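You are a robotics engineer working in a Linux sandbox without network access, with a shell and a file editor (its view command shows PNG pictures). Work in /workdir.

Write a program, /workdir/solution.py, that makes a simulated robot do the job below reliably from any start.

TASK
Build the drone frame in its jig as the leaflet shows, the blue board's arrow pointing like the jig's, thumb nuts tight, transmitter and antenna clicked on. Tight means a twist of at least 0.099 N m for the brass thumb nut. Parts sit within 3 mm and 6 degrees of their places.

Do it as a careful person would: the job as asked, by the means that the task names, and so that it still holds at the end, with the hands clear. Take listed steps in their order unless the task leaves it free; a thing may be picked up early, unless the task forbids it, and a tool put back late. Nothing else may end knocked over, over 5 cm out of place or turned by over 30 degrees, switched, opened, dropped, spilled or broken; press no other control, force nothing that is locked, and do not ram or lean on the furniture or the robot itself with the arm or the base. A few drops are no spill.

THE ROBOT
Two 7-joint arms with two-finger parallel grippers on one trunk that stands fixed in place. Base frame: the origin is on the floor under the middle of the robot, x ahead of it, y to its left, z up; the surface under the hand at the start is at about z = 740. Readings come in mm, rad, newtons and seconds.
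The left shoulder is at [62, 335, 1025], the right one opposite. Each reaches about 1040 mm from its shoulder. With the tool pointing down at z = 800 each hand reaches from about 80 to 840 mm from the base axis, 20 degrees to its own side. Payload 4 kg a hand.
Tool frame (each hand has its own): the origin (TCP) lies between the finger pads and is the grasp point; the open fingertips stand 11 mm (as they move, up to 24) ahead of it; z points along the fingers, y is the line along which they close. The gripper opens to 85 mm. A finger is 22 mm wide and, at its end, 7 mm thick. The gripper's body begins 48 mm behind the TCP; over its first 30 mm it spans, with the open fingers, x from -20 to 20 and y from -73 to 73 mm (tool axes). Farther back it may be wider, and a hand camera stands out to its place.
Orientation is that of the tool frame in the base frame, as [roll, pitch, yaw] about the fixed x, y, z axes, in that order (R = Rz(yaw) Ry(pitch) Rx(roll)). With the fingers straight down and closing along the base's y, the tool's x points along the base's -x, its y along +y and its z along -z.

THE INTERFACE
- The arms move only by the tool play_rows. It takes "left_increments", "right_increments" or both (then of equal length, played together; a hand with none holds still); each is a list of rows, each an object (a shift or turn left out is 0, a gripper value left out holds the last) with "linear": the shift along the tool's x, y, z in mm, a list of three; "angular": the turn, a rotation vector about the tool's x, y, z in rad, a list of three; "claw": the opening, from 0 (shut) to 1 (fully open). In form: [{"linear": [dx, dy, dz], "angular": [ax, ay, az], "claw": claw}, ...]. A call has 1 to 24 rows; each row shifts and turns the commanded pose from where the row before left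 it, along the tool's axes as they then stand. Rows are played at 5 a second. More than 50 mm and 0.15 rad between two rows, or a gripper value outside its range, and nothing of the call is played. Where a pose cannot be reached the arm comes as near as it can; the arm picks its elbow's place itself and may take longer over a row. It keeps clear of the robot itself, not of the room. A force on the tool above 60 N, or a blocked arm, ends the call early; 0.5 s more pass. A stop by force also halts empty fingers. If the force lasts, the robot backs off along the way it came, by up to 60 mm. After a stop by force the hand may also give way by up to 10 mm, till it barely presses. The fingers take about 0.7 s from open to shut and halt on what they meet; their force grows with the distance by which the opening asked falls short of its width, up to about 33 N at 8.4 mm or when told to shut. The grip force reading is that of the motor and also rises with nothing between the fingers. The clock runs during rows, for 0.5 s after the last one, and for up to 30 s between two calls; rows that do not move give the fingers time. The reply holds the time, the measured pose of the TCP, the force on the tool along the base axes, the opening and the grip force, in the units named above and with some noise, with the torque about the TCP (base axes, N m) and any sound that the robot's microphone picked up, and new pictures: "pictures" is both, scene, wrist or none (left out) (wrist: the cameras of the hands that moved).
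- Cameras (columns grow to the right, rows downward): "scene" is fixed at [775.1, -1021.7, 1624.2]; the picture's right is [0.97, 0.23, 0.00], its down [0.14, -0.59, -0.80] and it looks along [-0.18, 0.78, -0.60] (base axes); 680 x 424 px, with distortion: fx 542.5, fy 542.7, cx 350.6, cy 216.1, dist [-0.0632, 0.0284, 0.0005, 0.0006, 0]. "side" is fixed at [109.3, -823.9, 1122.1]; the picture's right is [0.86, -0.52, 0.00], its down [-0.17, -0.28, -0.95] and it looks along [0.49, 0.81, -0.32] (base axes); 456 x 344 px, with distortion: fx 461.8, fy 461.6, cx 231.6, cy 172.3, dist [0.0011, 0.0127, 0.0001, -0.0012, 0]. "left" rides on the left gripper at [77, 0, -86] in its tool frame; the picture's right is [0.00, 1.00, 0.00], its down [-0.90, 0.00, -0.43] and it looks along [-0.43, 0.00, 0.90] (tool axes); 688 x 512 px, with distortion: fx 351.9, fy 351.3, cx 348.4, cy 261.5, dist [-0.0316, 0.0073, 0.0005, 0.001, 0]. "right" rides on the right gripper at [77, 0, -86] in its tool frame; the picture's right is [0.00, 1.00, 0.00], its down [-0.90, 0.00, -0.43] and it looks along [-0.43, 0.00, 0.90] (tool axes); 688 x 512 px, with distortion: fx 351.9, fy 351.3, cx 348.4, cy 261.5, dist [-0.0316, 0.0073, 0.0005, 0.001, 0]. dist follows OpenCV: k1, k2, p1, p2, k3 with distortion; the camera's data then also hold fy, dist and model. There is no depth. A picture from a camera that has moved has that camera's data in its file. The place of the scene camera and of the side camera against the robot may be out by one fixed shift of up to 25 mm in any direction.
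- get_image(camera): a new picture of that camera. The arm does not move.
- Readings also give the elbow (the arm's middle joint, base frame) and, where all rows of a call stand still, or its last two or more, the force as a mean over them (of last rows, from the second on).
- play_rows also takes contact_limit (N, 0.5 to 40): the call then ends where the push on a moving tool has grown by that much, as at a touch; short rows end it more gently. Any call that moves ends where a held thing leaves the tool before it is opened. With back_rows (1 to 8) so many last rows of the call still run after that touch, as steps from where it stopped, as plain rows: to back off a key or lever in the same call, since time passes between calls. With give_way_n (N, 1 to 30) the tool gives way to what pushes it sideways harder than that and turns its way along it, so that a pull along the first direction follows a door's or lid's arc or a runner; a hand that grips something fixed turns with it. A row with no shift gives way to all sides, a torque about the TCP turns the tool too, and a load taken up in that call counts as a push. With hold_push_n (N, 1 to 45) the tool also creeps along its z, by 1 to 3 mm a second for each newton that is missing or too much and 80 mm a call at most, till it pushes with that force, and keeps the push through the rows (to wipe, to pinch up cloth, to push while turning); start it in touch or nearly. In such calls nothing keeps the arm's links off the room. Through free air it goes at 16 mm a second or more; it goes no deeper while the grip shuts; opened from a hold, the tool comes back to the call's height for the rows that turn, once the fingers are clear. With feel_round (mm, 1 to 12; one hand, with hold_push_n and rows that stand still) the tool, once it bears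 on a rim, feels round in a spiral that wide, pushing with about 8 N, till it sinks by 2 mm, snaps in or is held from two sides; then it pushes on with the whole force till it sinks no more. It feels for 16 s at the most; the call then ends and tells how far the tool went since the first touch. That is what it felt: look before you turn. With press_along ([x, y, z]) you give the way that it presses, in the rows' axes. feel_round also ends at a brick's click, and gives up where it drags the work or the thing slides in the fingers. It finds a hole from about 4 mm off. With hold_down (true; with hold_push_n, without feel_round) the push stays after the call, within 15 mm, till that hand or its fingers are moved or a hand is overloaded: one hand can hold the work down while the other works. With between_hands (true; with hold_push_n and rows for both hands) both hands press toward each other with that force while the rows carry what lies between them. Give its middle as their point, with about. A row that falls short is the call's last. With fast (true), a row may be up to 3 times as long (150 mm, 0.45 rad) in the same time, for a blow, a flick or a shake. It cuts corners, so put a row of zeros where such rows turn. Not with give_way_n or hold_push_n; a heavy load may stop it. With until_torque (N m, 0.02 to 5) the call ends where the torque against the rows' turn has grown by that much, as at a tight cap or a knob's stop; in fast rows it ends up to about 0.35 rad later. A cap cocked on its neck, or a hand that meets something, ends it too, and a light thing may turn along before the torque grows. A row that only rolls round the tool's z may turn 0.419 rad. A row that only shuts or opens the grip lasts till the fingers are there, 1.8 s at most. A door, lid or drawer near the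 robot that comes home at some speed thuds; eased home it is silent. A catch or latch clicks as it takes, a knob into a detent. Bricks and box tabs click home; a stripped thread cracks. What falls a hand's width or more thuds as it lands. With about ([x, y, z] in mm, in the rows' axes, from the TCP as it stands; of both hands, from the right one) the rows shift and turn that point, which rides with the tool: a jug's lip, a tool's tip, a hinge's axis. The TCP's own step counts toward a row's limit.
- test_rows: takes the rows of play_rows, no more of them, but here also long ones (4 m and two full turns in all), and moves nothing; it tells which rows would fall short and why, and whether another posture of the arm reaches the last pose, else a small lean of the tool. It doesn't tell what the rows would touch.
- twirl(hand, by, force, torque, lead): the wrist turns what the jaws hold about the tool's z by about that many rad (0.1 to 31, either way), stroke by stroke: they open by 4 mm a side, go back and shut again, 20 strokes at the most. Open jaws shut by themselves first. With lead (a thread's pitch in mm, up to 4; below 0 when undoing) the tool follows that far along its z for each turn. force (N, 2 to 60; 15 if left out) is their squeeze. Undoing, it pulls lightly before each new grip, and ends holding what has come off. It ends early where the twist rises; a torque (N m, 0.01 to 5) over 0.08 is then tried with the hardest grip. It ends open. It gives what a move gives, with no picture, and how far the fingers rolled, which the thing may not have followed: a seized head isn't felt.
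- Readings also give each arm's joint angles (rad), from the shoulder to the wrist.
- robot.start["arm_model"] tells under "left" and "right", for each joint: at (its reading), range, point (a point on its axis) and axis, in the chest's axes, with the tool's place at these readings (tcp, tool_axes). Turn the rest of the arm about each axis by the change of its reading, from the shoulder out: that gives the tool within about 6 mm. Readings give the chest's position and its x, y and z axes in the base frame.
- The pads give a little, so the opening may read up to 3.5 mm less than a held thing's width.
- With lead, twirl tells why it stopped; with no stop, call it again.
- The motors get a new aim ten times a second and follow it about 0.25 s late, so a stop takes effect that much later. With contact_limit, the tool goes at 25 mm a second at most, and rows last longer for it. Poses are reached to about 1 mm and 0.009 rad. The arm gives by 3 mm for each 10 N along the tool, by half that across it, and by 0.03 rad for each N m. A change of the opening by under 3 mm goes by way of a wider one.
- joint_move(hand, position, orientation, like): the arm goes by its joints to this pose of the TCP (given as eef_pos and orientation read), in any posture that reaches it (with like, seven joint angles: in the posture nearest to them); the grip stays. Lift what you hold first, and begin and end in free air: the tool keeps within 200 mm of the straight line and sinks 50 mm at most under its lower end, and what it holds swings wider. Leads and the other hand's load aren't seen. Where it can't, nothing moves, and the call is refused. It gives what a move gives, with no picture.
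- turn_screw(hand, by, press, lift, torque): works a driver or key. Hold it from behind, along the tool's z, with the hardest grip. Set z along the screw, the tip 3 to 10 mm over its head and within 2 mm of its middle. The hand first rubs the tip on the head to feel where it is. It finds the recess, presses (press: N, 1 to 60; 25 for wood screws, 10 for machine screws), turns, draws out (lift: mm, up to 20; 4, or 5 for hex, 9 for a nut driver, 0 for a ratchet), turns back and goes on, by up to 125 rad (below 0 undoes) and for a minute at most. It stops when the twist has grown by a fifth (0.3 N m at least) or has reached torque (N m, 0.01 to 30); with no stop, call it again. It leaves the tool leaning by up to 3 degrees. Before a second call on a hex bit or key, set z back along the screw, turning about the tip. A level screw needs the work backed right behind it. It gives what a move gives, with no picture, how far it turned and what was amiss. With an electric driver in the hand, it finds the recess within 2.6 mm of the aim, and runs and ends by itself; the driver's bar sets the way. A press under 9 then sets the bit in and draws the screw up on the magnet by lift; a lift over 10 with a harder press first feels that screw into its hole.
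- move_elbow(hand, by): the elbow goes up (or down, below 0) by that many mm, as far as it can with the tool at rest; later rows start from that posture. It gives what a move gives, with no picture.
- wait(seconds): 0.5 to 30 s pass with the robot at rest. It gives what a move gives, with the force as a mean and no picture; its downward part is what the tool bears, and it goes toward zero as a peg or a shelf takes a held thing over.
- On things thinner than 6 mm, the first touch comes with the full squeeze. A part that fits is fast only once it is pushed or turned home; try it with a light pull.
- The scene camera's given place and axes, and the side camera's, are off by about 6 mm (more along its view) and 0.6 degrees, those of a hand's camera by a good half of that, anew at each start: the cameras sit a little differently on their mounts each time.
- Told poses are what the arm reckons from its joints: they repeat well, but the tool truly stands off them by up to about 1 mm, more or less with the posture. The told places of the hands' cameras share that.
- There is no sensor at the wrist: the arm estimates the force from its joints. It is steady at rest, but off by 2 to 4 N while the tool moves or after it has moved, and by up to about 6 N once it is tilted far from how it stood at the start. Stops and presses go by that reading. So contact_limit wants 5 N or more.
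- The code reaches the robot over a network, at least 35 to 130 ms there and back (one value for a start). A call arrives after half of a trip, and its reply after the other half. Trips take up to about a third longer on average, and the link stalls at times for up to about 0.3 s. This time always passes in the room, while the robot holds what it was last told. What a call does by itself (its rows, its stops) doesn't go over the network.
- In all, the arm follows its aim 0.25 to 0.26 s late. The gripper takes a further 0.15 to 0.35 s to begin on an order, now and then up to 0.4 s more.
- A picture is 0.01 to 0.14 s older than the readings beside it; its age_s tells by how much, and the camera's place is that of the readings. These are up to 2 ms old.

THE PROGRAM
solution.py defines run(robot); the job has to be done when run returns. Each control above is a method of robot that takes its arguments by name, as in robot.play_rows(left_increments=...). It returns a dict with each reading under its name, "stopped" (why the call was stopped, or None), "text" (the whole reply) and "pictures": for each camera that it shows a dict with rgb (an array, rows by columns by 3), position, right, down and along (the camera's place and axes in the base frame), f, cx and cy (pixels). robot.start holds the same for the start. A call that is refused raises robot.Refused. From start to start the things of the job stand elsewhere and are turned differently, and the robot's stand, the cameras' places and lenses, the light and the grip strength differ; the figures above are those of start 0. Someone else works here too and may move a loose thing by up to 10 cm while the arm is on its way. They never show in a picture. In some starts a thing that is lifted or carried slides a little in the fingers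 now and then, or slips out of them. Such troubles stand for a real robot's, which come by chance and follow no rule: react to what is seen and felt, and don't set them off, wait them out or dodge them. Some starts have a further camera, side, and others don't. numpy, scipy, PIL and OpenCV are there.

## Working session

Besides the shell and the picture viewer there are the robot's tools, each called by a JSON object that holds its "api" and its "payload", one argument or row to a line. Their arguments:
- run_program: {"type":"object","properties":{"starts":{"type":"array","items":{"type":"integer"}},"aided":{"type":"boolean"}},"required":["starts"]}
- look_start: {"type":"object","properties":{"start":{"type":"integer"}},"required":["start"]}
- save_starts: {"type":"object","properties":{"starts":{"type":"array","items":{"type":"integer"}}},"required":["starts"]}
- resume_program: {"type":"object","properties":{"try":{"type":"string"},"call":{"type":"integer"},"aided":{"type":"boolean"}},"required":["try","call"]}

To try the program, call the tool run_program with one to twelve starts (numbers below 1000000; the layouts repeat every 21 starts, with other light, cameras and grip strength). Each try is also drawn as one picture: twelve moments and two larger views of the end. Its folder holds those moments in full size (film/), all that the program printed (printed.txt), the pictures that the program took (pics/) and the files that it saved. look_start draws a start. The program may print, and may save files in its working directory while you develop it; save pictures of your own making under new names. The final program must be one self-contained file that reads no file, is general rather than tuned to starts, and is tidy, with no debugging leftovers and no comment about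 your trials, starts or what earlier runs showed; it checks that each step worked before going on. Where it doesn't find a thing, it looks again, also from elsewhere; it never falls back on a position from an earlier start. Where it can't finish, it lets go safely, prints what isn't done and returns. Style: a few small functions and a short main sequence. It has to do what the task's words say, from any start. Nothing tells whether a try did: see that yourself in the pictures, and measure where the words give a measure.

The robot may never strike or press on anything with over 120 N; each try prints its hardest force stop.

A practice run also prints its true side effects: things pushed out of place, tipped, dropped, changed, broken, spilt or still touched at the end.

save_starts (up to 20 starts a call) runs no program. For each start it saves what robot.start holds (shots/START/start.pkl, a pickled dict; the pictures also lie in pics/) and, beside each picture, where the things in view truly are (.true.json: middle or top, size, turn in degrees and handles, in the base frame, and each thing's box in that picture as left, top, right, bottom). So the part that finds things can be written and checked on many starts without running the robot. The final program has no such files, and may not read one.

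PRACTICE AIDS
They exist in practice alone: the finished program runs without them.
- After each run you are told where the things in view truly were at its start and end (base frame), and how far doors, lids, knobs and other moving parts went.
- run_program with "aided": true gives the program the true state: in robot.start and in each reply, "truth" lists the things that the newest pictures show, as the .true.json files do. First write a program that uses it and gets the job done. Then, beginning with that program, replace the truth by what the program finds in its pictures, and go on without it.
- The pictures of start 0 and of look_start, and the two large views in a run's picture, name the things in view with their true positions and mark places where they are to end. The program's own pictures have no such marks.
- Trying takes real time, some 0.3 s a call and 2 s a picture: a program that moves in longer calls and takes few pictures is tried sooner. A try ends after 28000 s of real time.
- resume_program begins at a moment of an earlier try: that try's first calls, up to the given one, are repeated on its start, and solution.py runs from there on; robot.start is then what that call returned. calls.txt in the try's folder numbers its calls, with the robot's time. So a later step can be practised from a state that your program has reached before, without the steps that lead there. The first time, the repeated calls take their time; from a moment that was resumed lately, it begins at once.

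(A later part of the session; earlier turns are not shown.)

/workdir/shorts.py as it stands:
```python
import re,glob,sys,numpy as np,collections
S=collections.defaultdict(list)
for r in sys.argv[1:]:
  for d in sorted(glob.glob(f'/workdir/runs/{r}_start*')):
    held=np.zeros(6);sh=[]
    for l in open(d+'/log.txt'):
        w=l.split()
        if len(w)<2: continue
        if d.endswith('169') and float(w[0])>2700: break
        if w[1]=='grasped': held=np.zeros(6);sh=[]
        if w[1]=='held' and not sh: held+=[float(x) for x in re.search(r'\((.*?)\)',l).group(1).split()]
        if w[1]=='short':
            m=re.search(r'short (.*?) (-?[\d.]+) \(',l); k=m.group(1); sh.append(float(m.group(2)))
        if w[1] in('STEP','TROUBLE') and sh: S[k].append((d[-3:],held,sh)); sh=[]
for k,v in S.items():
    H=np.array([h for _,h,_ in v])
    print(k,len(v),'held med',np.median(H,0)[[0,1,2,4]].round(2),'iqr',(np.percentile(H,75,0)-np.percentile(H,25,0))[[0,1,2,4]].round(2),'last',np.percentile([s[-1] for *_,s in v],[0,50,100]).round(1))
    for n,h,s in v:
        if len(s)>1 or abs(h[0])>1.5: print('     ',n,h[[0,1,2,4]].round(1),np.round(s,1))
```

```bash
cd /workdir; cat src/f_bench.py
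```

```text
# ---------------------------------------------------------------- the bench

def seat_at(x, y, z, yaw=0.0):
    return pose((x, y, BED + z), Z * yaw)


def arm_seat(corner):
    return seat_at(*corner * STUD, 3, np.arctan2(*(corner * (np.cos(0.8727), np.sin(0.8727)))[::-1]))


# The leaflet's steps: each part and its seat in the jig, whose arrow is its x axis.
STEPS = [("bottom plate", seat_at(0, 0, 0)),
         *(("orange arm", arm_seat(corner)) for corner in CORNERS if corner[0] > 0),
         *(("silver arm", arm_seat(corner)) for corner in CORNERS if corner[0] < 0),
         ("middle plate", seat_at(0, 0, 8)), ("transmitter", seat_at(-66, 0, 10)),
         ("red board", seat_at(0, 0, 11)), ("blue board", seat_at(0, 0, 17.2)),
         *(("spacer", seat_at(*corner * STUD, 10)) for corner in CORNERS),
         ("camera", seat_at(STUD[0], 0, 10)), ("top plate", seat_at(0, 0, 40)),
         *(("nut", seat_at(*corner * STUD, 42)) for corner in CORNERS), ("antenna", seat_at(-71, 0, 20))]

SURVEY = [(420, 470), (640, 470), (870, 470), (870, 280), (640, 280), (870, 95), (640, 95), (400, 95), (420, 280)]


class Bench:
    """The two hands, and where everything is. A part is built in, loose, or astray: to be looked for."""

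    def __init__(self, robot):
        self.hands = [Hand(robot, side) for side in ("left", "right")]
        self.fixed, self.built, self.loose, self.astray = [], [], [], []
        self.jig, self.views, self.surveyed, self.tried = None, [], [], []

    @property
    def things(self):
        return self.fixed + self.built + self.loose

    @property
    def frame(self):
        """The pose that the seats go by: the jig's, give or take the bottom plate's play in it."""
        return self.built[0].pose @ inverse(self.built[0].seat) if self.built else self.jig.pose

    @property
    def todo(self):
        return [(kind, seat) for kind, seat in STEPS
                if not any(part.kind == kind and np.allclose(part.seat[:, 3], seat[:, 3]) for part in self.built)]

    def file(self, part, group, seat=None):
        for parts in (self.built, self.loose, self.astray):
            parts[:] = [other for other in parts if other is not part] + [part] * (parts is group)
        part.seat = seat

    @contextmanager
    def handling(self, *parts):
        """After a trouble, these parts may be anywhere."""
        try:
            yield
        except Failed:
            for part in parts:
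                self.file(part, self.astray)
            raise

    def seat_of(self, part, above=2.2, awry=0.065):
        """The open seat in which the part sits, at most that far above it and that much awry, if there is one."""
        ways = [way for kind, seat in self.todo if kind == part.kind for way in ways_round(kind, seat)]
        for way, off in sorted(((way, difference(part.pose, self.frame @ way)) for way in ways), key=lambda pair: abs(pair[1][5])):
            if norm(off[:2]) < 2.3 and -3 < off[2] < above and norm(off[3:] * (1, 1, WAYS.get(part.kind) != 16)) < awry:
                return way
        return None

    def missing(self, kind):
        return sum(step == kind for step, _ in STEPS) - sum(thing.kind == kind for thing in self.things)

    def use(self, hand):
        for other in self.hands:
            if other is not hand:
                other.park()
        return hand

    def survey(self, hand):
        self.use(hand).open(85, wait=False)
        views = [hand.look_at(np.array([x, y * np.sign(hand.shoulder[1]), TABLE]) + RANDOM.uniform(-15, 15, 3), 335)
                 for x, y in SURVEY]
        for view in views:
            view.error.expect(0.5, 0.0015)
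        self.views = [view for view in self.views if view.hand is not hand] + views
        return views

    def get_ready(self):
        """Finds the jig, calibrates each hand's camera on it, and finds the leaflet and the parts."""
        surveys = {hand: self.survey(hand) for hand in self.hands}
        for hand, views in surveys.items():
            hand.grey = table_colour(views)
            hand.edge = table_edge(views, np.sign(hand.shoulder[1]))
        jigs = [jig for views in surveys.values() for jig in detect("jig", 1, views, [])]
        if not jigs:
            raise Failed("the jig is not found")
        self.jig = max(jigs, key=lambda jig: resemblance(jig.shape, jig.pose[None], self.views)[0])
        for hand in self.hands[::-1]:
            self.calibrate(self.use(hand), surveys[hand])
        self.home, self.fixed = self.jig.pose, [self.jig, find_leaflet(self.jig, self.views)]
        for hand in self.hands:
            hand.fence = self.fixed[1].pose[0, 3] - 45
        for kind in list(MARKS)[1:]:
            self.take_stock(kind, self.views)
        self.surveyed = [Thing(part.kind, part.pose) for part in self.loose]
        trace("found", self.things)

    def calibrate(self, hand, views):
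        """The jig, seen from all round, tells how the camera is turned on its mount; the finger pads tell where it sits."""
        point = self.jig.middle + 50 * unit((hand.shoulder - self.jig.middle) * (1, 1, 0))
        views = [view for view in views if view.sees(self.jig.middle[None])[0]]
        for yaw, away in ((-2, 250), (0, 230), (2, 250)):
            views.append(hand.look_at(point, away, hand.azimuth(point) + yaw))
            views[-1].error.expect(0.7, 0.001)
        level = pose((*self.jig.pose[:2, 3], TABLE), Z * np.arctan2(*self.jig.pose[1::-1, 0]))
        self.jig.expect((10, 10, 0.5), (0.002, 0.002, 0.1), level)
        hand.mounting.expect((3, 3, 6), 0.006)
        fit([self.jig], views, (), (20, 20, 14, 14, 10, 8, 5, 3, 2, 2))
        trace("calibrated", self.jig, difference(hand.mounting.pose, pose()), agreement(self.jig, views))
        view, pads = views[-1], Thing("finger pads", views[-1].tool, 1e-4, 1e-6)
        view.fingers, view.error = pads.shape, Guess(pose(), 1e-4, 1e-6)
        hand.mounting.expect(2, 1e-6)
        fit([pads], [view], (), (8, 6, 4, 3, 2, 2))
        trace("pads", difference(hand.mounting.pose, hand.mounting.expected))
        hand.mounting.expect(1e-4, 1e-6)

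    def take_stock(self, kind, views, hints=()):
        """Adds those missing parts of this kind that the pictures show."""
        found = detect(kind, self.missing(kind), views, self.things, hints)
        for part in found:
            seat = None if kind in FASTENED else self.seat_of(part)
            self.file(part, self.loose if seat is None else self.built, seat)
        return found

    def find(self, kind, hints=()):
        """Looks over the whole table for a part of this kind."""
        for hand in sorted(self.hands, key=lambda hand: sum(norm(hand.shoulder - hint[:3, 3]) for hint in hints)) * 2:
            if self.take_stock(kind, self.survey(hand), hints):
                return
        raise Lost(f"no {kind} is to be found")

    def find_again(self, part):
        """Looks round the spot where a part last was, and then everywhere."""
        spot = np.r_[part.middle[:2], TABLE]
        hand = self.use(min(self.hands, key=lambda hand: norm(hand.shoulder - spot)))
        hand.open(85, wait=False)
        views = [hand.look_at(spot + (100, 0, 0) + (*corner * (45, 60), 0), 280) for corner in CORNERS]
        for view in views:
            view.error.expect(0.2, 0.0007)
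        hints = [part.pose] + [self.frame @ seat for kind, seat in self.todo if kind == part.kind == self.todo[0][0]]
        if not self.take_stock(part.kind, views, hints) and self.missing(part.kind):
            self.find(part.kind, hints)
        trace("again", [thing for thing in self.built[-1:] + self.loose[-1:] if thing.kind == part.kind][::-1])
        self.astray.remove(part)

    def measure(self, view):
        """Locates the jig and what is built in it, as this picture has them."""
        self.jig.expect((3, 3, 1), (0.004, 0.004, 0.01), self.home)
        for body, reaches in (([self.jig], (14, 9, 5, 3, 2)), ([p for p in self.built if "arm" not in p.kind], (5, 3, 2, 2))):
            for part in self.built:
                part.expect((0.7, 0.7, 0.1), (0.001, 0.001, 0.01), self.jig.pose @ part.seat)
            if body:
                fit(body, [view], self.things, reaches)
        trace("measured", self.jig, difference(self.frame, self.jig.pose))
        for part in self.built[1:]:
            if part.kind not in FASTENED and absent(part, view, self.things):
                self.file(part, self.astray)
                raise Failed(f"the {part.kind} has left its seat")

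    def clutter(self, points):
        """How many of the lower points no picture shows with bare table, flat wood or a known part behind them."""
        views = sorted(self.views, key=lambda view: norm(view.camera[:3, 3] - points[0]))[:6]
        points = points[points[:, 2] < TABLE + 95]
        flat = [view.paint_at(points, "grey") + view.paint_at(points, "wood") * (points[:, 2] > TABLE + 12) for view in views]
        points = points[np.max(flat, 0) < 0.55]
        return (clearance(points, self.surveyed) > 8).sum() if len(points) else 0
```

```bash
cd /workdir; cat src/g_planning.py
```

```text
# ---------------------------------------------------------------- choosing grips

LENGTHWISE, CROSSWISE, ANY_WAY = (0, np.pi), (np.pi / 2, -np.pi / 2), tuple(np.arange(16) * np.pi / 8)
ARM_HOLDS = [(12, 0, LENGTHWISE, 12.6, 0.8, 5, 0), (43, 0, LENGTHWISE, 12.6, 0.8, 5, 1), (88.1, 0, ANY_WAY, 29.8, 1.5, 20, 2),
             (88.1, 0, CROSSWISE, 27.7, 9, 28, 2.5)]

# Where a part can be held: x, y, the hand's yaws, width, height of the fingertips and of the part there, drawback.
HOLDS = {"bottom plate": [(x, 0, [yaw], 46, 14, 49, 0.5 + x * np.cos(yaw) / 84) for x in (-42, 42) for yaw in LENGTHWISE],
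         "middle plate": [*((x, 0, LENGTHWISE, 34.4, 6, 21, 0) for x in (-PIN, PIN)),
                          *((0, y, CROSSWISE, 34.4, 6, 21, 0) for y in (-PIN, PIN)), (0, 0, ANY_WAY[2::4], 47, 7, 21, 0.5)],
         "top plate": [(x, 0, LENGTHWISE, 56.2, -4, 2, abs(x) / 30) for x in range(-42, 43, 7)],
         "orange arm": ARM_HOLDS, "silver arm": ARM_HOLDS,
         "transmitter": [(0, 0, LENGTHWISE, 28.2, 2, 10, 0), (0, 0, CROSSWISE, 26.2, 2, 10, 0.5)],
         "red board": [(0, 0, LENGTHWISE + CROSSWISE, 41.2, 0.8, 6.5, 0)],
         "blue board": [(0, 0, LENGTHWISE, 39, 0.8, 7.7, 0), (0, 0, CROSSWISE, 39, 0.8, 6, 1)],
         "spacer": [(0, 0, ANY_WAY, 10.9, 15, 30, 0)], "nut": [(0, 0, ANY_WAY, 16, 3, 10.5, 0)],
         "camera": [(0, 0, LENGTHWISE, 58.8, 5, 18, 0), (21.5, 0, LENGTHWISE, 32.8, 5, 18, 1),
                    *((0, y, CROSSWISE, 16.8, 3, 18, 2) for y in (-28.5, 28.5))],
         "antenna": [(0, 0, ANY_WAY, 16, 41, 56, 0)]}
PITCHES = (0, 0.2, -0.2, 0.4, -0.4, 0.6, -0.6, 0.8, -0.8, 1.0, -1.0)
DETOUR = 3.0

Grip = namedtuple("Grip", "number pose width low drawback")
Plan = namedtuple("Plan", "cost hand grip seat")


@cache
def pad_pose(width, height, pitch):
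    """The pitched tool pose that has the pads' lowest corner at z = 0 and, up to that height, their middle at x = 0."""
    pitched = turn(Y * pitch) @ DOWN
    pad = apply(pitched, [(a, 0, fingertip(width) - b) for a in range(-11, 12) for b in range(30)])
    bottom = pad[:, 2].min()
    return pose((-pad[pad[:, 2] < bottom + height, 0].mean(), 0, -bottom)) @ pitched


def grips(part):
    """Tool poses in the part's frame. A toppled part is taken at the same spots, from the side that now is up.

    A thin edge is always taken with the pads' corners, as their rounded ends would ride over it.
    """
    found, toppled, floor = [], bool(tilt(part.pose) > 0.6), part.skin[:, 2].min()
    for x, y, yaws, width, low, high, drawback in HOLDS[part.kind]:
        for yaw in np.add(yaws, np.arctan2(*part.pose[2, 1::-1]) * (toppled and yaws is ANY_WAY)):
            spot, height, over = pose((x, y, low), Z * yaw), high - low, low
            if toppled:
                spot = spot @ pose(Z * height / 2, Y * np.arctan2(*(part.pose @ spot)[2, ::2]))
                level = (part.pose @ spot)[2, 3] - floor
                depth = np.clip(level - 0.8, 2, 7)
                spot, height, over = spot @ pose(-Z * depth), round(1.5 * depth), level - depth
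            for pitch, aside in [*product(PITCHES[low < 0:], [0]), *product(PITCHES[:3], [-6, 6] * toppled)]:
                tool = spot @ pose(X * aside) @ pad_pose(width, height, pitch)
                found.append(Grip(len(found), tool, width, over, drawback + abs(pitch) + abs(aside) / 12))
    return found


def upset(kind, grip):
    """How far from upright a part that is held so is laid down: not at all, so little that it rights itself, or on its side."""
    lean, most = np.pi - tilt(grip), 1.08 if grip[2, 0] > 0 else 0.86
    least = max(lean - most, 0) + 0.03 * (lean > most)
    return least if least < (0.1 if kind in ("spacer", "antenna") else 0.4) else np.clip(1.3, least, lean)


def crowding(tool, gap, things):
    """How far the hand cuts into the room it should keep; it keeps the more, the farther from its fingertips."""
    hand, tip = gripper(round(gap)), fingertip(gap)
    things = [thing for thing in things if norm(thing.middle - tool[:3, 3]) < thing.shape.radius + 130]
    skin = np.r_[hand.skin[::7], hand.skin[hand.skin[:, 2] > tip - 8]]
    own = apply(tool, skin)
    others = apply(inverse(tool), np.vstack([thing.skin[::2] for thing in things if thing.shape.radius < 100] + [Z]))
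    room = np.r_[np.minimum(clearance(own, things), own[:, 2] - TABLE), distance(hand.solids, others)]
    return max(np.max(np.clip((tip - np.r_[skin[:, 2], others[:, 2]] - 12) / 12, 0, 10) - room), 0)


def hindrance(bench, tool, grip, views):
    """The cost of what the hand would meet there: known things, other things, and wood right under the fingertips."""
    cut = crowding(tool, grip.width + 11, bench.things)
    soles = apply(tool, [(x, side * (grip.width / 2 + y), fingertip(grip.width) - 3)
                         for x, y, side in product(range(-13, 14, 2), (5, 11), (-1, 1))])
    clutter = np.sqrt(bench.clutter(apply(tool, gripper(round(grip.width + 11)).skin[::3]))) + bench.clutter(soles) / 2
    wood = np.mean([view.paint_at(soles, "wood") > 0.5 for view in views]) if len(views) and grip.low < 0 else 0
    return cut * (cut + 1) + clutter / 5 + 12 * wood


def best_plan(bench, part, seats, last=None, views=()):
    """The handiest way to take a part: straight to one of the seats, or else to lay it down somewhere."""
    choices = grips(part)
    numbers, poses, _, _, drawbacks = map(np.array, zip(*choices))
    leans, tools = np.pi - tilt(poses), part.pose @ poses
    awry = 5 * leans + 99 * (leans > (0.01 if part.kind in FASTENED else 0.41))
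    detour = DETOUR + np.minimum(leans, 1) ** 2 + 4 * np.array([upset(part.kind, grip) for grip in poses])
    plans = []
    for hand in bench.hands:
        taking = drawbacks + hand.strain(tools) + 0.3 * (norm(difference(hand.rest, hand.tool)) < 30)
        for used, tool in bench.tried:
            apart = norm(tools[:, :3, 3] - tool[:3, 3])
            taking += ((tools[:, :3, 1] @ tool[:3, 1]) ** 6 * (1 + (apart < 3)) + 0.4 * (used is hand)) * (apart < 20)
        taking -= 0.8 * (numbers == last.grip.number) + 0.4 if last and hand is last.hand else 0
        for goal in [*seats, None]:
            costs = taking + (detour if goal is None else awry + hand.strain(bench.frame @ goal @ poses))
            plans += [Plan(cost, hand, grip, goal) for cost, grip in zip(costs, choices) if cost < 90]
    best, at_pick = Plan(90, None, None, None), {}
    for plan in sorted(plans, key=lambda plan: plan.cost):
        grip = plan.grip
        if plan.cost >= best.cost:
            break
        if grip.number not in at_pick:
            at_pick[grip.number] = hindrance(bench, part.pose @ grip.pose, grip, views)
        cost = plan.cost + at_pick[grip.number]
        if cost < best.cost and plan.seat is not None:
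            cost += 2 * crowding(bench.frame @ plan.seat @ grip.pose, grip.width + 8, bench.things) ** 2
        best = min(best, plan._replace(cost=cost - 0.1), key=lambda plan: plan.cost)
    trace("plan", part, best.cost, best.hand and best.hand.side, best.grip and best.grip.pose, best.seat is not None, len(at_pick))
    if not best.hand:
        raise Failed(f"the {part.kind} cannot be gripped")
    return best


def vantage(hand, part, near):
    """A high tool pose that shows the part from as different a side as can be from the pose near it."""
    def merit(tool):
        camera = tool @ hand.mount
        local = apply(inverse(camera), part.skin)
        behind = hidden(gripper(85, False).solids, apply(inverse(tool), part.skin), (hand.mount @ hand.mounting.pose)[:3, 3])
        seen = ((np.abs(local[:, :2]) < local[:, 2:] * (0.85, 0.6)).all(1) & ~behind).mean()
        parallax = norm(unit(camera[:3, 3] - part.middle) - unit((near @ hand.mount)[:3, 3] - part.middle))
        return 2 * seen + parallax - 9 * (hand.strain(tool) > 90 or tool[0, 3] > max(hand.fence, near[0, 3]))

    sideways = (-70, -35, 0, 35, 70) if near[0, 3] < hand.fence else (0,)
    return max((pose((x, y, CRUISE - near[2, 3])) @ near for x, y in product(range(-105, 71, 35), sideways)), key=merit)


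def vacant(bench, load, tools, things, room):
    """Tells whether the table is bare under and round these points, and nothing is in the way of these (tool, gap)."""
    ground = load * (1, 1, 0) + Z * (TABLE + 1)
    return clearance(ground, things).min() > room \
        and not bench.clutter(np.vstack([ground + (*corner * room / 2, 0) for corner in CORNERS] + [ground])) \
        and all(crowding(tool, gap + 3, things) < 4 and bench.clutter(apply(tool, gripper(round(gap)).skin[::3])) < 40 - room
                for tool, gap in tools)


def free_place(bench, hand, aside=False):
    """A pose for the held part on bare table, between the hands or aside: upright, or else with its top toward them."""
    part, grip, fingers = hand.held, inverse(hand.hold), gripper(round(hand.gap + 9)).skin
    others = [thing for thing in bench.things if thing is not part]
    stance = turn(unit(swing(grip[:3, 2], -Z)) * upset(part.kind, grip)) @ pose(-part.shape.middle)
    height = TABLE - apply(stance, np.vstack([part.shape.skin, apply(grip, fingers)]))[:, 2].min()
    places = np.array([pose((x, y, height), Z * yaw) @ stance
                       for x, y, yaw in product(range(320, 720, 25), range(-350, 351, 25), ANY_WAY)])
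    handy = (450, hand.shoulder[1] * aside)
    costs = norm(places[:, :2, 3] - handy) / 150 + hand.strain(places @ grip) + 1.5 * places[:, 0, 2]
    for room, place in product((30, 14), places[np.argsort(costs)][:(costs < 90).sum()]):
        if vacant(bench, apply(place, part.shape.skin[::3]), [(place @ grip, hand.gap + 9)], others, room):
            return place
    return hand.source


def lying_on(bench, part):
    """A loose part that clearly lies on this one, if there is one."""
    base = part.shape.solids[:1]
    for other in part.near(bench.loose, 0):
        underside = apply(inverse(part.pose), other.skin[other.shape.skin[:, 2] == 0])
        over = plan_distance(base, *underside.T[:2]) < 0
        if over.mean() > 0.03 and underside[over, 2].mean() > base[0, 6] - 0.5 and tilt(part.pose) < 0.6:
            return other
    return None


def in_the_way(bench):
    """A loose part that stands where the frame is to be built, if there is one."""
    frame = [Thing(kind, bench.jig.pose @ seat) for kind, seat in bench.todo if kind in ("bottom plate", *ARMS)]
    return next((part for part in bench.loose if part.shape.radius < 40 and clearance(part.skin, frame).min() < 25), None)
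```

```bash
cd /workdir; cat src/d_finding.py; cat runs/040_start203/printed.txt; cat rs; cat p_resume.py
```

```text
# ---------------------------------------------------------------- finding

def table_colour(views):
    colours = np.vstack([view.rgb[:300:6, ::6].reshape(-1, 3) for view in views]).astype(float)
    plain = (np.ptp(colours, axis=1) < 0.3 * colours.max(1)) & (colours.max(1) > 0.6 * np.median(colours))
    return np.median(colours[plain], axis=0)


def table_edge(views, side):
    """How far to that side the table reaches."""
    for y in range(300, 700, 10):
        strip = np.array([(x, side * y, TABLE) for x in range(330, 1000, 10)])
        if (np.max([view.paint_at(strip, "grey") for view in views], 0) > 0.6).mean() < 0.1:
            break
    return y


# For each kind: the paint that gives it away, and the least and greatest half width of a patch of it.
MARKS = {"jig": ("orange", 7, 17), "spacer": ("purple", 2.5, 9), "top plate": ("teal", 4, 24), "red board": ("red", 9, 30),
         "blue board": ("blue", 2.5, 24), "antenna": ("red", 4, 13), "nut": ("brass", 3, 12),
         "camera": ("orange", 3, 14), "orange arm": ("orange", 8, 20), "silver arm": ("orange", 1.2, 16),
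         "middle plate": ("brass", 0.8, 4.5), "transmitter": ("brass", 0.8, 5), "bottom plate": ("black", 11, 45)}
STRAPS = ("black", 3, 9)


def seeds(kind, mark, view, known):
    """Spots where a thing of this kind may show the mark, but for those that belong to a known thing."""
    (paint, thinnest, thickest), eye = mark, view.camera[:3, 3]
    mask = cv2.morphologyEx(np.uint8(view.paints[..., PAINTS.index(paint)] > 35), cv2.MORPH_CLOSE, np.ones((7, 7)))
    depth = cv2.distanceTransform(mask, cv2.DIST_L2, 3)
    smooth = cv2.GaussianBlur(depth, (0, 0), 2)
    rows, columns = np.nonzero((smooth == cv2.dilate(smooth, np.ones((17, 17)))) & (depth > 0))
    spots = view.spot(np.c_[columns, rows], TABLE + 4 + SHAPES[kind].patches[paint][:, 2].mean())
    widths = depth[rows, columns] * apply(inverse(view.camera), spots)[:, 2] / view.focal[0]
    on_table = (spots[:, 0] > 200) & (spots[:, 0] < 1080) & (np.abs(spots[:, 1]) < view.hand.edge + 10)
    spots = spots[(widths > thinnest) & (widths < thickest) & on_table]
    covers = [thing for thing in known if thing.kind not in ("jig", "middle plate", "top plate") and thing.seat is None]
    theirs = np.vstack([-1e4 * X] + [apply(thing.pose, thing.shape.patches.get(paint, np.zeros((0, 3)))) for thing in known])
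    return [(paint, eye, spot) for spot in spots[view.sees(spots, covers)]
            if norm(np.cross(theirs - eye, unit(spot - eye))).min() > 4]


def resemblance(shape, places, views, paints=None):
    """For each pose, how well the pictures show the shape's paints and edges there."""
    shares = []
    for paint in paints or shape.patches:
        points = shape.patches[paint] @ places[:, :3, :3].transpose(0, 2, 1) + places[:, None, :3, 3]
        shares += [np.mean([view.paint_at(points, paint).mean(1) for view in views], 0)] * (1 + (paint == "edge"))
    return np.exp(np.log(np.add(shares, 0.05)).mean(0))


def shaken(shape, places, spread):
    count = len(places)
    size = spread * RANDOM.uniform(0.2, 1.3, (count, 1)) * np.where(RANDOM.random((count, 1)) < 0.5, 1, (1, 1, 0, 0, 0, 1))
    step = RANDOM.normal(size=(count, 6)) * size
    out = places.copy()
    out[:, :3, :3] = Rotation.from_rotvec(step[:, 3:] / shape.radius).as_matrix() @ places[:, :3, :3]
    out[:, :3, 3] += step[:, :3] + (places[:, :3, :3] - out[:, :3, :3]) @ shape.middle
    return out


def lowest(shape, places):
    return places[..., 2, 3] + (places[..., 2, :3] @ shape.skin[::3].T).min(-1)


def search(shape, seed, floors, leans, views, trials):
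    """For each lean, the pose that fits the pictures best of those with the seed's paint on its ray; the best first."""
    (paint, eye, spot), count, brood = seed, trials * len(leans), 20
    angles = np.c_[RANDOM.uniform(-np.pi, np.pi, count), np.repeat(leans, trials), RANDOM.uniform(-np.pi, np.pi, count)]
    toppled = min(leans) > 0.7
    if toppled and shape.radius > 60:
        angles[:, 0] = np.pi * (angles[:, 0] > 0) + RANDOM.normal(0, 0.25, count)
    places = np.tile(pose(), (count, 1, 1))
    places[:, :3, :3] = Rotation.from_euler("zxz", angles).as_matrix()
    heights = TABLE + RANDOM.choice(floors, count) - lowest(shape, places)
    marks = np.einsum("nij,nj->ni", places[:, :3, :3], RANDOM.choice(shape.patches[paint], count))
    places[:, :3, 3] = eye + np.outer(heights + marks[:, 2] - eye[2], spot - eye) / (spot - eye)[2] - marks
    for size in np.geomspace(2 + shape.radius / 8, 0.7, 14):
        scores = resemblance(shape, places, views, (paint, "edge") * toppled) * (lowest(shape, places) > TABLE - 5)
        scores = (scores * (places[:, 2, 2] + 12) / 13).reshape(len(leans), -1)
        best = places.reshape(len(leans), -1, 4, 4)[np.arange(len(leans)), scores.argmax(1)]
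        if scores.max() < 0.3 - size / 100:
            return []
        places = shaken(shape, np.repeat(best, brood, 0), size)
        places[::brood] = best
    return [best[k] for k in np.argsort(-scores.max(1)) if scores[k].max() > max(0.34, 0.9 * scores.max())]


def showing(thing, paint, views, others):
    """How much the pictures show the paint at each visible point where the thing has it."""
    points, covers = apply(thing.pose, thing.shape.patches[paint]), [thing, *thing.near(others)]
    return np.concatenate([view.paint_at(points[view.sees(points, covers)], paint) for view in views])


def likeness(thing, views, others=()):
    """From 0 to 1: how well the pictures show this thing at its pose, as far as nothing hides it."""
    shares = [np.r_[showing(thing, paint, views, others), 0, 1].mean() for paint in thing.shape.patches]
    return agreement(thing, views, others) * np.exp(np.log(shares).mean())


def absent(thing, view, others):
    """Tells whether the thing's telling paint and its edges are missing where the picture should show them."""
    seen = showing(thing, MARKS[thing.kind][0], [view], others)
    return len(seen) > 14 and seen.mean() < 0.06 and agreement(thing, [view], others) < 0.15


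def refit(thing, views, others=()):
    """Fits a thing from its expected pose, and from the likeliest of many within its doubt. Tells its likeness."""
    starts, results = [thing.expected], []
    for best in np.zeros((2, 6)):
        for size, count in ((1, 200), (0.5, 80), (0.25, 60)):
            steps = np.r_[[best], best + size * RANDOM.normal(size=(count, 6))]
            places = np.array([nudged(thing.expected, thing.doubt @ step) for step in steps])
            best = steps[np.argmax(resemblance(thing.shape, places, views) - norm(steps) / 100)]
        starts.append(nudged(thing.expected, thing.doubt @ best))
    for thing.pose in starts:
        fit([thing], views, others, (7, 5, 3, 2, 2))
        strain = norm(np.linalg.solve(thing.doubt, difference(thing.pose, thing.expected)))
        results.append((likeness(thing, views, others) - strain / 100, thing.pose))
    score, thing.pose = max(results, key=lambda result: result[0])
    fit([thing], views, others, (3, 2))
    return score


def best_fit(thing, guesses, views, others=(), frame=None):
    """Fits a thing from each guess (pose, shift, spin, bonus) and keeps the best. Tells its likeness."""
    results = []
    for place, shift, spin, bonus in guesses:
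        thing.expect(shift, spin, place, frame)
        results.append((refit(thing, views, others), bonus, thing.pose))
    trace("fits", [sum(result[:2]) for result in results])
    score, _, thing.pose = max(results, key=lambda result: sum(result[:2]))
    return score


def oriented(thing, views, others=()):
    """Of the poses that look nearly alike, the one that fits best; in doubt, the right way up."""
    flips = [turn(Z * np.pi * k / 2) for k in np.arange(4 / WAYS.get(thing.kind, 1))] + [thing.shape.flip]
    rivals = [Thing(thing.kind, thing.pose @ flip, 8, 3 / thing.shape.radius) for flip in flips]
    doubt = 0.05 if thing.kind in (*ARMS, "nut", "antenna") else 1
    return max(rivals, key=lambda rival: likeness(rival, views, others) - doubt * (tilt(rival.pose) > 2))


def candidates(kind, seed, views, known, thorough):
    """Things that may be at a seed, with their scores. A thorough search also tries them toppled in every way."""
    shape, spot = SHAPES[kind], seed[2]
    views = sorted((view for view in views if view.sees(spot[None])[0]),
                   key=lambda view: norm(view.camera[:3, 3] - spot) + 200 * (view.hand.shoulder[1] * spot[1] < 0))[:4]
    floors = [0, 0, 9, 11, BED, *{thing.seat[2, 3] + thing.shape.solids[0, 6] for thing in known
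                                  if thing.seat is not None and norm(thing.middle - spot) < thing.shape.radius + 50}]
    leans = [0, 0, 0, 0, 0.1, 0.25] + ([0.8, 1.57] if shape.radius < 38 else [0.2, 0.3])
    if kind == "jig":
        floors, leans = [0], [0] * 8
    places = search(shape, seed, floors, leans, views[:3], 125)[:1]
    for leans in ([0, 0.1, 0.2, 0.3, 0.4, 0.5, 0.65], [0.8, 1.2, 1.57, 1.57, 1.57, 2, 2.4, 2.4, 3]) * thorough:
        places += search(shape, seed, floors, leans, views[:3], 400)[:2]
    for place in places:
        thing = oriented(Thing(kind, place), views[:3], known)
        fit([thing], views, known, (8, 6, 4, 3, 2, 2))
        yield scored(thing, views, known)


def scored(thing, views, known):
    """The thing the right way round, after its score: less if it is toppled or seen only once, none for the other kind of arm."""
    thing = oriented(thing, views[:3], known)
    score = likeness(thing, views, known)
    if thing.kind in ARMS:
        bell = showing(Thing("orange arm", thing.pose), "orange metal", views, known)
        score *= ((bell - 0.4).sum() > 0) == (thing.kind == "orange arm")
    trace("candidate", thing, score, len(views))
    return score * (max(thing.pose[2, 2], 0) + 6) / 7 * (1 if len(views) > 1 else 0.7), thing


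def detect(kind, count, views, known, hints=()):
    """Up to so many things of this kind besides the known things. Hints are poses to try first, and to search round."""
    found = []
    for thing in (Thing(kind, place, 2, 1.5 / SHAPES[kind].radius) for place in hints):
        if near := [view for view in views if view.sees(thing.middle[None])[0]][-4:]:
            refit(thing, near, known)
            found.append(scored(thing, near, known))
    paint, thinnest, _ = MARKS[kind]
    for mark in [MARKS[kind]] + ([(paint, thinnest / 3, thinnest)] + [STRAPS] * (kind in ARMS)) * bool(hints):
        queue, tried = [seed for view in views for seed in seeds(kind, mark, view, known)], []
        for seed in sorted(queue, key=lambda seed: sum(norm(seed[2] - hint[:3, 3]) for hint in hints[:1])):
            sure = distinct([thing for score, thing in found if score > 0.55 - 0.1 * bool(hints and tried)], known)
            if len(sure) < count and clearance(seed[2][None], sure)[0] > min(SHAPES[kind].radius / 5, 7) \
                    and all(norm(seed[2] - spot) > 3 + 2 * mark[1] for spot in tried):
                tried.append(seed[2])
                found += candidates(kind, seed, views, known, bool(hints) and len(tried) < 9)
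    return distinct([thing for score, thing in sorted(found, key=lambda pair: -pair[0]) if score > 0.25], known)[:count]


def distinct(things, known):
    """Those of the things that rest on something and don't stick in a known or an earlier one."""
    kept = []
    for thing in things:
        skin = thing.skin
        room, height = clearance(skin, [*known, *kept]), skin[:, 2].min() - TABLE
        if height > -8 and (height < 45 or room.min() < 5) and (room < -0.7).mean() < 0.4 \
                and all(norm(thing.middle - other.middle) > 0.6 * thing.shape.radius
                        for other in [*known, *kept] if abs(other.shape.radius - thing.shape.radius) < 1):
            kept.append(thing)
    return kept


def find_leaflet(jig, views):
    places = np.array([jig.pose @ pose((x, y, 0), Z * yaw) @ turn(X * np.pi / 3)
                       for x, y, yaw in product(range(-200, 201, 7), range(125, 260, 5), np.linspace(-0.14, 0.14, 9))])
    views = [view for view in views if view.sees(apply(jig.pose, [(0, 230, 60)]))[0]]
    return Thing("leaflet", places[resemblance(SHAPES["leaflet"], places, views).argmax()])


def clearance(points, things):
    """Each point's distance from the nearest of the things."""
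    return np.min([np.full(len(points), 99.0)] + [distance(thing.shape.solids, apply(inverse(thing.pose), points))
                   for thing in things if norm(points - thing.middle).min() < thing.shape.radius + 30], axis=0)
numpy/_core/fromnumeric.py:3860: RuntimeWarning: Mean of empty slice.
  return _methods._mean(a, axis=axis, dtype=dtype,
numpy/_core/_methods.py:144: RuntimeWarning: invalid value encountered in scalar divide
  ret = ret.dtype.type(ret / rcount)
The frame is built.
#!/usr/bin/env python
# rs RUN STEP [LAST [file]]: build a resume program, print the call number
import sys,pickle,os
run,step=sys.argv[1],int(sys.argv[2]); last=int(sys.argv[3]) if len(sys.argv)>3 else 99
open('/tmp/p_args.py','w').write(f'\nRUN, STEP, LAST = {run!r}, {step}, {last}\n')
os.system('python build.py /tmp/p_args.py '+(sys.argv[4] if len(sys.argv)>4 else 'p_resume.py'))
t=pickle.load(open(f'runs/{run}/state{step:02d}.pkl','rb'))['time']
print([l.strip() for l in open(f'runs/{run}/calls.txt') if abs(float(l.split()[1])-t)<0.35],t)


def run(robot):
    bench = resume_bench(robot, RUN, STEP)
    bench.loose = [t for t in bench.loose if t.middle[1] > -bench.hands[1].edge]
    bench.take_stock("transmitter", bench.views)
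    try:
        for kind, seat in STEPS[STEP:LAST]:
            trace("step", bench, kind)
            build_in(bench, kind, seat)
    except (Failed, SystemExit) as trouble:
        print("stopped", trouble, len(bench.built))
```

```bash
cd /workdir; grep -n "mean(" src/a_geometry.py src/c_vision.py src/i_parting.py; cat ed.py; cat build.py; cat t_seated.py | head -30
```

```text
src/i_parting.py:39:    costs = (20 * uneven.mean(1) + exits.min(2).max(1, initial=0) / 25
src/i_parting.py:40:             + (np.cross(ways, shared.mean(0) - starts)[:, 0, 2] / 12) ** 2
src/i_parting.py:42:    trace("EXP", "line", lines[costs.argmin(), :, :2].round(), costs.min(), uneven.mean(1)[costs.argmin()], exits.min(2).max(1)[costs.argmin()])

def sub(f,a,b):
    f='/workdir/'+f; s=open(f).read(); assert s.count(a)==1,(f,s.count(a),a); open(f,'w').write(s.replace(a,b))
def redef(f,name,text):
    """replace the def/class `name` (top level or method, by the indentation of text) with text"""
    import ast
    f='/workdir/'+f; s=open(f).read(); L=s.split('\n')
    nodes=[n for n in ast.walk(ast.parse(s)) if isinstance(n,(ast.FunctionDef,ast.ClassDef)) and n.name==name]
    assert len(nodes)==1,(name,len(nodes)); n=nodes[0]; a=min([n.lineno]+[d.lineno for d in n.decorator_list])-1
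    if text.strip(): L[a:n.end_lineno]=text.strip('\n').split('\n')
    else: L[a-(2 if n.col_offset==0 else 1):n.end_lineno]=[]
    open(f,'w').write('\n'.join(L))
import sys,glob,re
# build.py [final] [extra files...]
args=sys.argv[1:]; final='final' in args
text=''.join(open(f).read() for f in sorted(glob.glob('/workdir/src/*.py')))
if final:
    text=''.join(l for l in text.splitlines(True) if not l.strip().startswith('trace('))
else:
    text+=open('/workdir/dev.py').read()
    open('/workdir/sol.py','w').write(text)
    text+=''.join(open(f).read() for f in args)
open('/workdir/solution.py','w').write(text)
compile(text,'solution.py','exec'); print(len(text.splitlines()),'lines')
from off import *
import sys,collections
R=collections.defaultdict(list)
def light(run,t):
    d=pickle.load(open([f for f in sorted(glob.glob(f"/workdir/runs/{run}/s[0-9]*.pkl")) if float(f[-10:-4])<=t][-1],'rb')); b=Bench.__new__(Bench)
    def thing(k,p,s): t=Thing(k,p); t.seat=s; return t
    b.fixed,b.built,b.loose=([thing(*a) for a in d[k]] for k in("fixed","built","loose")); b.jig,b.home,b.astray=b.fixed[0],d['home'],[]
    return b
if __name__=='__main__':
  for run in sys.argv[1:]:
    for n,l in events(run,' (located|short|seated) '):
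        w=l.split(); t=float(w[0])
        if run.endswith('169') and t>3600: break
        if w[1]=='located': last=parse(l); continue
        m=re.search(r'(short|seated) ([a-z ]+) .*?\((.*)\)',l); off=np.array(m.group(3).split(),float)
        if w[1]=='short': rel=off; continue
        b=light(run,t-1); b2=light(run,t+25); kind=m.group(2)
        part=min((p for p in b.loose if p.kind==kind),key=lambda p:norm(p.middle-last.middle))
        if len(b2.built)<=len(b.built): continue
        seat=b2.built[len(b.built)].seat; part.pose=pose(-rel[:3])@b2.frame@seat
        v=views(run,[n])[0]; v.hand.look=lambda:v; log={}
        sol.trace=lambda what,*a: log.__setitem__(what,a)
        try: ok=seated(b,v.hand,part,seat)
        except Failed as e: print(run,t,e); continue
        _,d,s=log['seated']; f=log['fits'][0]; R[kind].append([s,norm(d[:2]),d[2],f[0]-f[1]])
        if not ok or f[1]>f[0]: print(run[-3:],t,kind,ok,fmt(d),fmt(f),flush=True)
  for k,v in R.items(): print(k,len(v),'score/xy/z/margin',*np.percentile(v,[0,50,100],axis=0).T.round(2))
```

```bash
cd /workdir; cat src/i_parting.py
```

```text
# ---------------------------------------------------------------- parting plates that stick together

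PRESS, PULL, STROKE = 38, 27, 50


def interlocked(bench, plate, top):
    """Looks at the two plates from both sides. Tells whether the top plate's pad lies within the middle plate."""
    spot = (plate.middle + top.middle) / 2
    hand = bench.use(min(bench.hands, key=lambda hand: norm(hand.shoulder - spot)))
    hand.open(85, wait=False)
    views = [hand.look_at(spot + (30, y, 0), 230) for y in (-50, 50)]
    for part in (plate, top):
        best_fit(part, [(part.pose, (7, 7, 1), (0.01, 0.01, 0.1), 0)], views)
        locate(bench, part, views)
    trace("EXP", "pair", inverse(plate.pose) @ top.pose)
    pad = apply(inverse(plate.pose), top.skin[top.shape.skin[:, 2] > 3])
    return plan_distance(plate.shape.solids[:1], *pad.T[:2]).min() < 2 and distance(plate.shape.solids[:1], pad).min() < 6


def line_of_pull(plate, top):
    """A pin and a spot on the top plate, in the middle plate's frame, by which the two come apart soon and without twisting.

    The finger on the spot needs level ground, clear of the middle plate, and some more of it ahead, as it creeps.
    """
    def inside(solid, points, frame=pose(), margin=0):
        return plan_distance(solid[None], *np.moveaxis(apply(inverse(frame), points), -1, 0)[:2]) < margin

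    place, (body, pad), base = inverse(plate.pose) @ top.pose, top.shape.solids, plate.shape.solids[0]
    grid, pins = apply(place, list(product(range(-50, 51, 2), range(-26, 27, 2), (3,)))), np.c_[CORNERS * PIN, [2] * 4]
    lines = np.array(list(product(pins, grid[~inside(base, grid, margin=3)])))
    starts, spots = lines[:, :1], lines[:, 1:]
    ways, shared = unit((spots - starts) * (1, 1, 0)), grid[inside(base, grid, margin=5)]
    ahead, aside = np.array(list(product((-7, -5, -3, 0, 2, 4, 7, 11, 16), (-7, 0, 7)))).T[..., None]
    ground = spots + ahead * ways + aside * np.cross(Z, ways)
    uneven = inside(base, ground) | ~inside(body, ground, place) | (inside(pad, ground, place) != inside(pad, spots, place))
    exits = (base[2:4] - np.sign(ways[..., :2]) * shared[inside(pad, shared, place, 3), :2]) / (np.abs(ways[..., :2]) + 1e-6)
    costs = (20 * uneven.mean(1) + exits.min(2).max(1, initial=0) / 25
             + (np.cross(ways, shared.mean(0) - starts)[:, 0, 2] / 12) ** 2
             + np.maximum(62 - norm(spots - starts)[:, 0], 0) + np.maximum(16 - norm(spots - 15 * ways - pins).min(1), 0))
    trace("EXP", "line", lines[costs.argmin(), :, :2].round(), costs.min(), uneven.mean(1)[costs.argmin()], exits.min(2).max(1)[costs.argmin()])
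    return lines[costs.argmin()]


def pulling_stance(bench, pin, spot):
    """The hand that hooks the pin with one of its open fingers and its pose; the hand that presses on the spot and its pose."""
    way = unit((spot - pin) * (1, 1, 0))
    puller, holder = sorted(bench.hands, key=lambda hand: hand.shoulder @ way)
    yaw = np.arctan2(way[1], way[0])
    hook = upright(pin - 36 * way + (7 + fingertip(85)) * Z, yaw - np.sign(way[1]) * np.pi / 2)
    return puller, hook, holder, pose(spot, Z * yaw) @ pad_pose(0, 1, 0.25)


def pulling_place(bench, hand, top):
    """A pose for the held plate on bare table, with the line of pull running from hand to hand and room to slide along it."""
    plate, grip, line = hand.held, inverse(hand.hold), line_of_pull(hand.held, top)
    way, others = unit((line[1] - line[0]) * (1, 1, 0)), [thing for thing in bench.things if thing not in (plate, top)]
    pair = np.vstack([apply(inverse(plate.pose), top.skin), plate.shape.skin])
    loads = {room: np.vstack([pair[k::7] - run * k / 6 * way for k in range(7)] + [pair[::2]])
             for room, run in ((25, 85), (14, 85), (6, 70), (0, 30))}
    yaws = np.add.outer(CROSSWISE, (-0.25, 0, 0.25)).ravel() - np.arctan2(way[1], way[0])
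    choices = []
    for x, y, yaw in product(range(280, 600, 20), range(-260, 261, 20), yaws):
        place = pose((x, y, TABLE + 1), Z * yaw) @ pose(-line[1] * (1, 1, 0))
        puller, hook, holder, press = pulling_stance(bench, *apply(place, line))
        end = pose(place[:3, :3] @ way * -90) @ hook
        cost = hand.strain(place @ grip) + max(puller.strain(hook), puller.strain(end)) + holder.strain(press)
        choices.append((cost, place, [(place @ grip, hand.gap + 9), (press, 0), (hook, 82), (end, 82)]))
    for (cost, place, tools), room in sorted(product(choices, loads), key=lambda pair: pair[0][0] - 0.6 * np.sqrt(pair[1])):
        if cost < 90 and vacant(bench, apply(place, loads[room]), tools, others, room):
            trace("EXP", "place", place, room, cost)
            return place
    raise Failed("there is no room to pull the plates apart")


def draw(puller, holder, way, slack):
    """Keeps up the pull, in small steps, until the stroke is done or something lets go; then eases it off."""
    def tug(force, rows):
        apart = (holder.tool - puller.tool)[:3, 3] - start
        shift = 0.4 * (apart + way * ((puller.force - slack - apart) @ way - force))
        puller.play([pose(shift) @ puller.aim] * rows, contact_limit=40)
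        holder.note(puller.reply)
        trace("tug", apart @ way, puller.force - slack, holder.force, apart - way * (apart @ way), holder.tool[:3, 3])
        return apart @ way, (puller.force - slack) @ way

    start, most = (holder.tool - puller.tool)[:3, 3], 0
    for _ in range(400):
        span, pull = tug(PULL, 8)
        most = max(most, pull)
        if span > STROKE + pull - PULL or pull < most - PULL / 2 or puller.reply["stopped"]:
            break
    for _ in range(8):
        tug(0, 2)


def pull_apart(bench, plate, top):
    """One hand holds the top plate down while the other draws the middle plate off it, by one stroke."""
    puller, hook, holder, press = pulling_stance(bench, *apply(plate.pose, line_of_pull(plate, top)))
    way = unit((press - hook)[:3, 3] * (1, 1, 0))
    bench.use(puller).open(85, wait=False)
    puller.travel(raised(hook, 30))
    puller.move(raised(hook, 16), within=0.7)
    if puller.lower(16) > 4:
        raise Failed("the finger does not get behind the pin")
    try:
        holder.open(0, wait=False)
        holder.travel(pose(50 * way + 60 * Z) @ press)
        holder.move(raised(press, 6), within=0.7)
        holder.lower(10)
        holder.play([holder.aim] * 12, hold_push_n=PRESS, press_along=(-holder.aim[2, :3]).tolist(), hold_down=True)
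        draw(puller, holder, way, puller.force)
    finally:
        for hand, start, part, away in ((holder, press, top, 30), (puller, hook, plate, 2)):
            part.pose = pose((hand.tool - start)[:3, 3] * (1, 1, 0)) @ part.pose
            hand.play(hand.line(pose(away * way + 60 * Z) @ hand.aim, 10), contact_limit=40)
            hand.aim = hand.tool


def part_plates(bench, plate, top):
    """Carries the interlocked plates to a free place, and slides them some way apart."""
    hand, before = pick(bench, plate, []).hand, inverse(plate.pose) @ top.pose
    lay_down(bench, hand, pulling_place(bench, hand, top))
    top.pose = plate.pose @ before
    if interlocked(bench, plate, top):
        pull_apart(bench, plate, top)
        for part in (plate, top):
            bench.file(part, bench.astray)
```

```bash
cd /workdir; python shorts.py 040 | tail -40 | cut -c1-200; for r in runs/040_*; do awk -v r=${r: -3} '/ short /{last=$0; t=$1} /feel_round/{print r, $1-t, substr(last,1,90), match($0,/went.: \[[^]]*\]/)? substr($0,RSTART,RLENGTH):""}' $r/log.txt; done
```

```text
bottom plate 10 held med [-0.04  0.02 -0.02 -0.15] iqr [0.35 0.23 0.34 0.16] last [-0.8 -0.4 -0.1]
orange arm 20 held med [-0.1  -0.04  0.16 -0.16] iqr [0.39 0.05 0.27 0.2 ] last [-1.  -0.4  0.2]
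      192 [-0.2 -0.   0.3 -0.2] [46.6 -0.6]
silver arm 20 held med [-0.05 -0.04  0.02  0.07] iqr [0.32 0.08 0.29 0.23] last [-0.8 -0.4  0.3]
middle plate 10 held med [-0.01 -0.02 -0.1  -0.  ] iqr [0.26 0.11 0.28 0.29] last [-0.3 -0.   0.2]
transmitter 10 held med [-0.06  0.   -0.11  0.03] iqr [0.22 0.12 0.28 0.14] last [-0.5 -0.2  0.2]
      198 [ 0.2 -0.  -0.2  0. ] [ 5.1 -0.2]
red board 10 held med [ 0.03 -0.    0.06  0.22] iqr [0.26 0.02 0.5  0.29] last [-0.4 -0.2  0.5]
blue board 10 held med [-0.25  0.06  0.08 -0.22] iqr [0.45 0.14 0.3  0.2 ] last [-0.6 -0.3  0.2]
      198 [-0.   0.1 -0.4 -0.4] [11.9 -0.4]
spacer 40 held med [-0.2  -0.01 -0.02  0.06] iqr [0.25 0.17 0.34 0.07] last [-1.7 -0.7  0.1]
      189 [-0.5 -0.2  0.1 -0. ] [38.7 -1.7]
      198 [-0.4 -0.1  0.   0.1] [39.4 -1.4]
      200 [-0.2 -0.  -0.1  0.1] [38.4 -0.9]
      203 [ 0.3 -0.   0.2  0. ] [39.3 -1.5]
camera 10 held med [-0.12 -0.03  0.35  0.21] iqr [0.52 0.05 0.38 0.38] last [-0.8 -0.2  0.3]
      192 [ 1.6 -0.1 -1.9 10.2] [30.4 -0. ]
      193 [ 0.  -0.   0.3  0. ] [29.9 -0.3]
      195 [-0.3  0.1  0.5 -0. ] [30.  -0.2]
      198 [-0.2  0.1  0.6  0.1] [29.6 -0.8]
      202 [-0.  -0.  -0.2  0.7] [29.8 -0.6]
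      203 [-0.6 -0.   0.   0.3] [29.9 -0.3]
top plate 10 held med [-0.    0.    0.08 -0.01] iqr [0.32 0.25 0.26 0.32] last [-0.2 -0.2  0. ]
nut 40 held med [-0.26 -0.02  0.04  0.08] iqr [0.32 0.08 0.42 0.07] last [-2.  -0.2  0.5]
      192 [ 0.  -0.2  4.   1.1] [ 3.  -1.7]
      192 [-0.6 -0.   0.2  0.1] [ 3.7 -1.2]
      197 [-0.3 -0.1  0.   0.1] [ 3.8 -0.6]
      198 [-0.3 -0.   0.2  0.2] [ 3.1 -2. ]
189 10.1   618.9 short spacer 38.69 (-1.16 -0.48 -38.69 -0.33 0.24 0.14) 
192 9.6   301.0 short orange arm 46.55 (-0.64 -0.90 -46.55 -0.01 -0.02 -0.12) 
192 8.8   812.0 short camera 30.36 (-0.52 -0.13 -30.36 -0.13 -0.08 -0.08) 
192 13.8   894.2 short nut 3.00 (-0.33 0.16 -3.00 0.32 -0.19 -0.13) 
192 10.5  1362.7 short nut 3.72 (-0.01 -0.79 -3.72 -0.17 0.14 -0.12) 
193 6.9   665.9 short camera 29.94 (-0.45 0.42 -29.94 0.17 0.07 0.02) 
195 6.3   731.9 short camera 30.02 (-0.68 -0.68 -30.02 -0.22 0.30 -0.14) 
197 7.2  1361.3 short nut 3.83 (-0.52 0.38 -3.83 0.03 -0.23 -0.10) 
198 2.5   459.6 short transmitter 5.11 (-0.69 -1.14 -5.11 -0.26 -0.14 -0.10) 
198 8.4   538.5 short blue board 11.91 (-0.28 0.30 -11.91 -0.15 -0.06 0.03) 
198 6   617.4 short spacer 39.45 (-0.92 -0.18 -39.45 0.03 -0.08 0.16) 
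198 8.5   750.0 short camera 29.65 (-0.57 0.90 -29.65 0.00 0.23 -0.03) 
198 17.6   836.2 short nut 3.10 (-0.08 0.85 -3.10 -0.03 -0.12 0.33) 
200 9.9   701.9 short spacer 38.43 (0.27 0.16 -38.43 0.19 -0.29 -0.12) 
202 5.4   715.1 short camera 29.75 (-0.53 -0.29 -29.75 -0.23 -0.11 -0.23) 
203 6   794.8 short spacer 39.29 (-0.36 -0.60 -39.29 0.08 0.13 0.06) 
203 5.2   900.5 short camera 29.93 (-0.16 -0.74 -29.93 -0.16 0.18 -0.15) 
```

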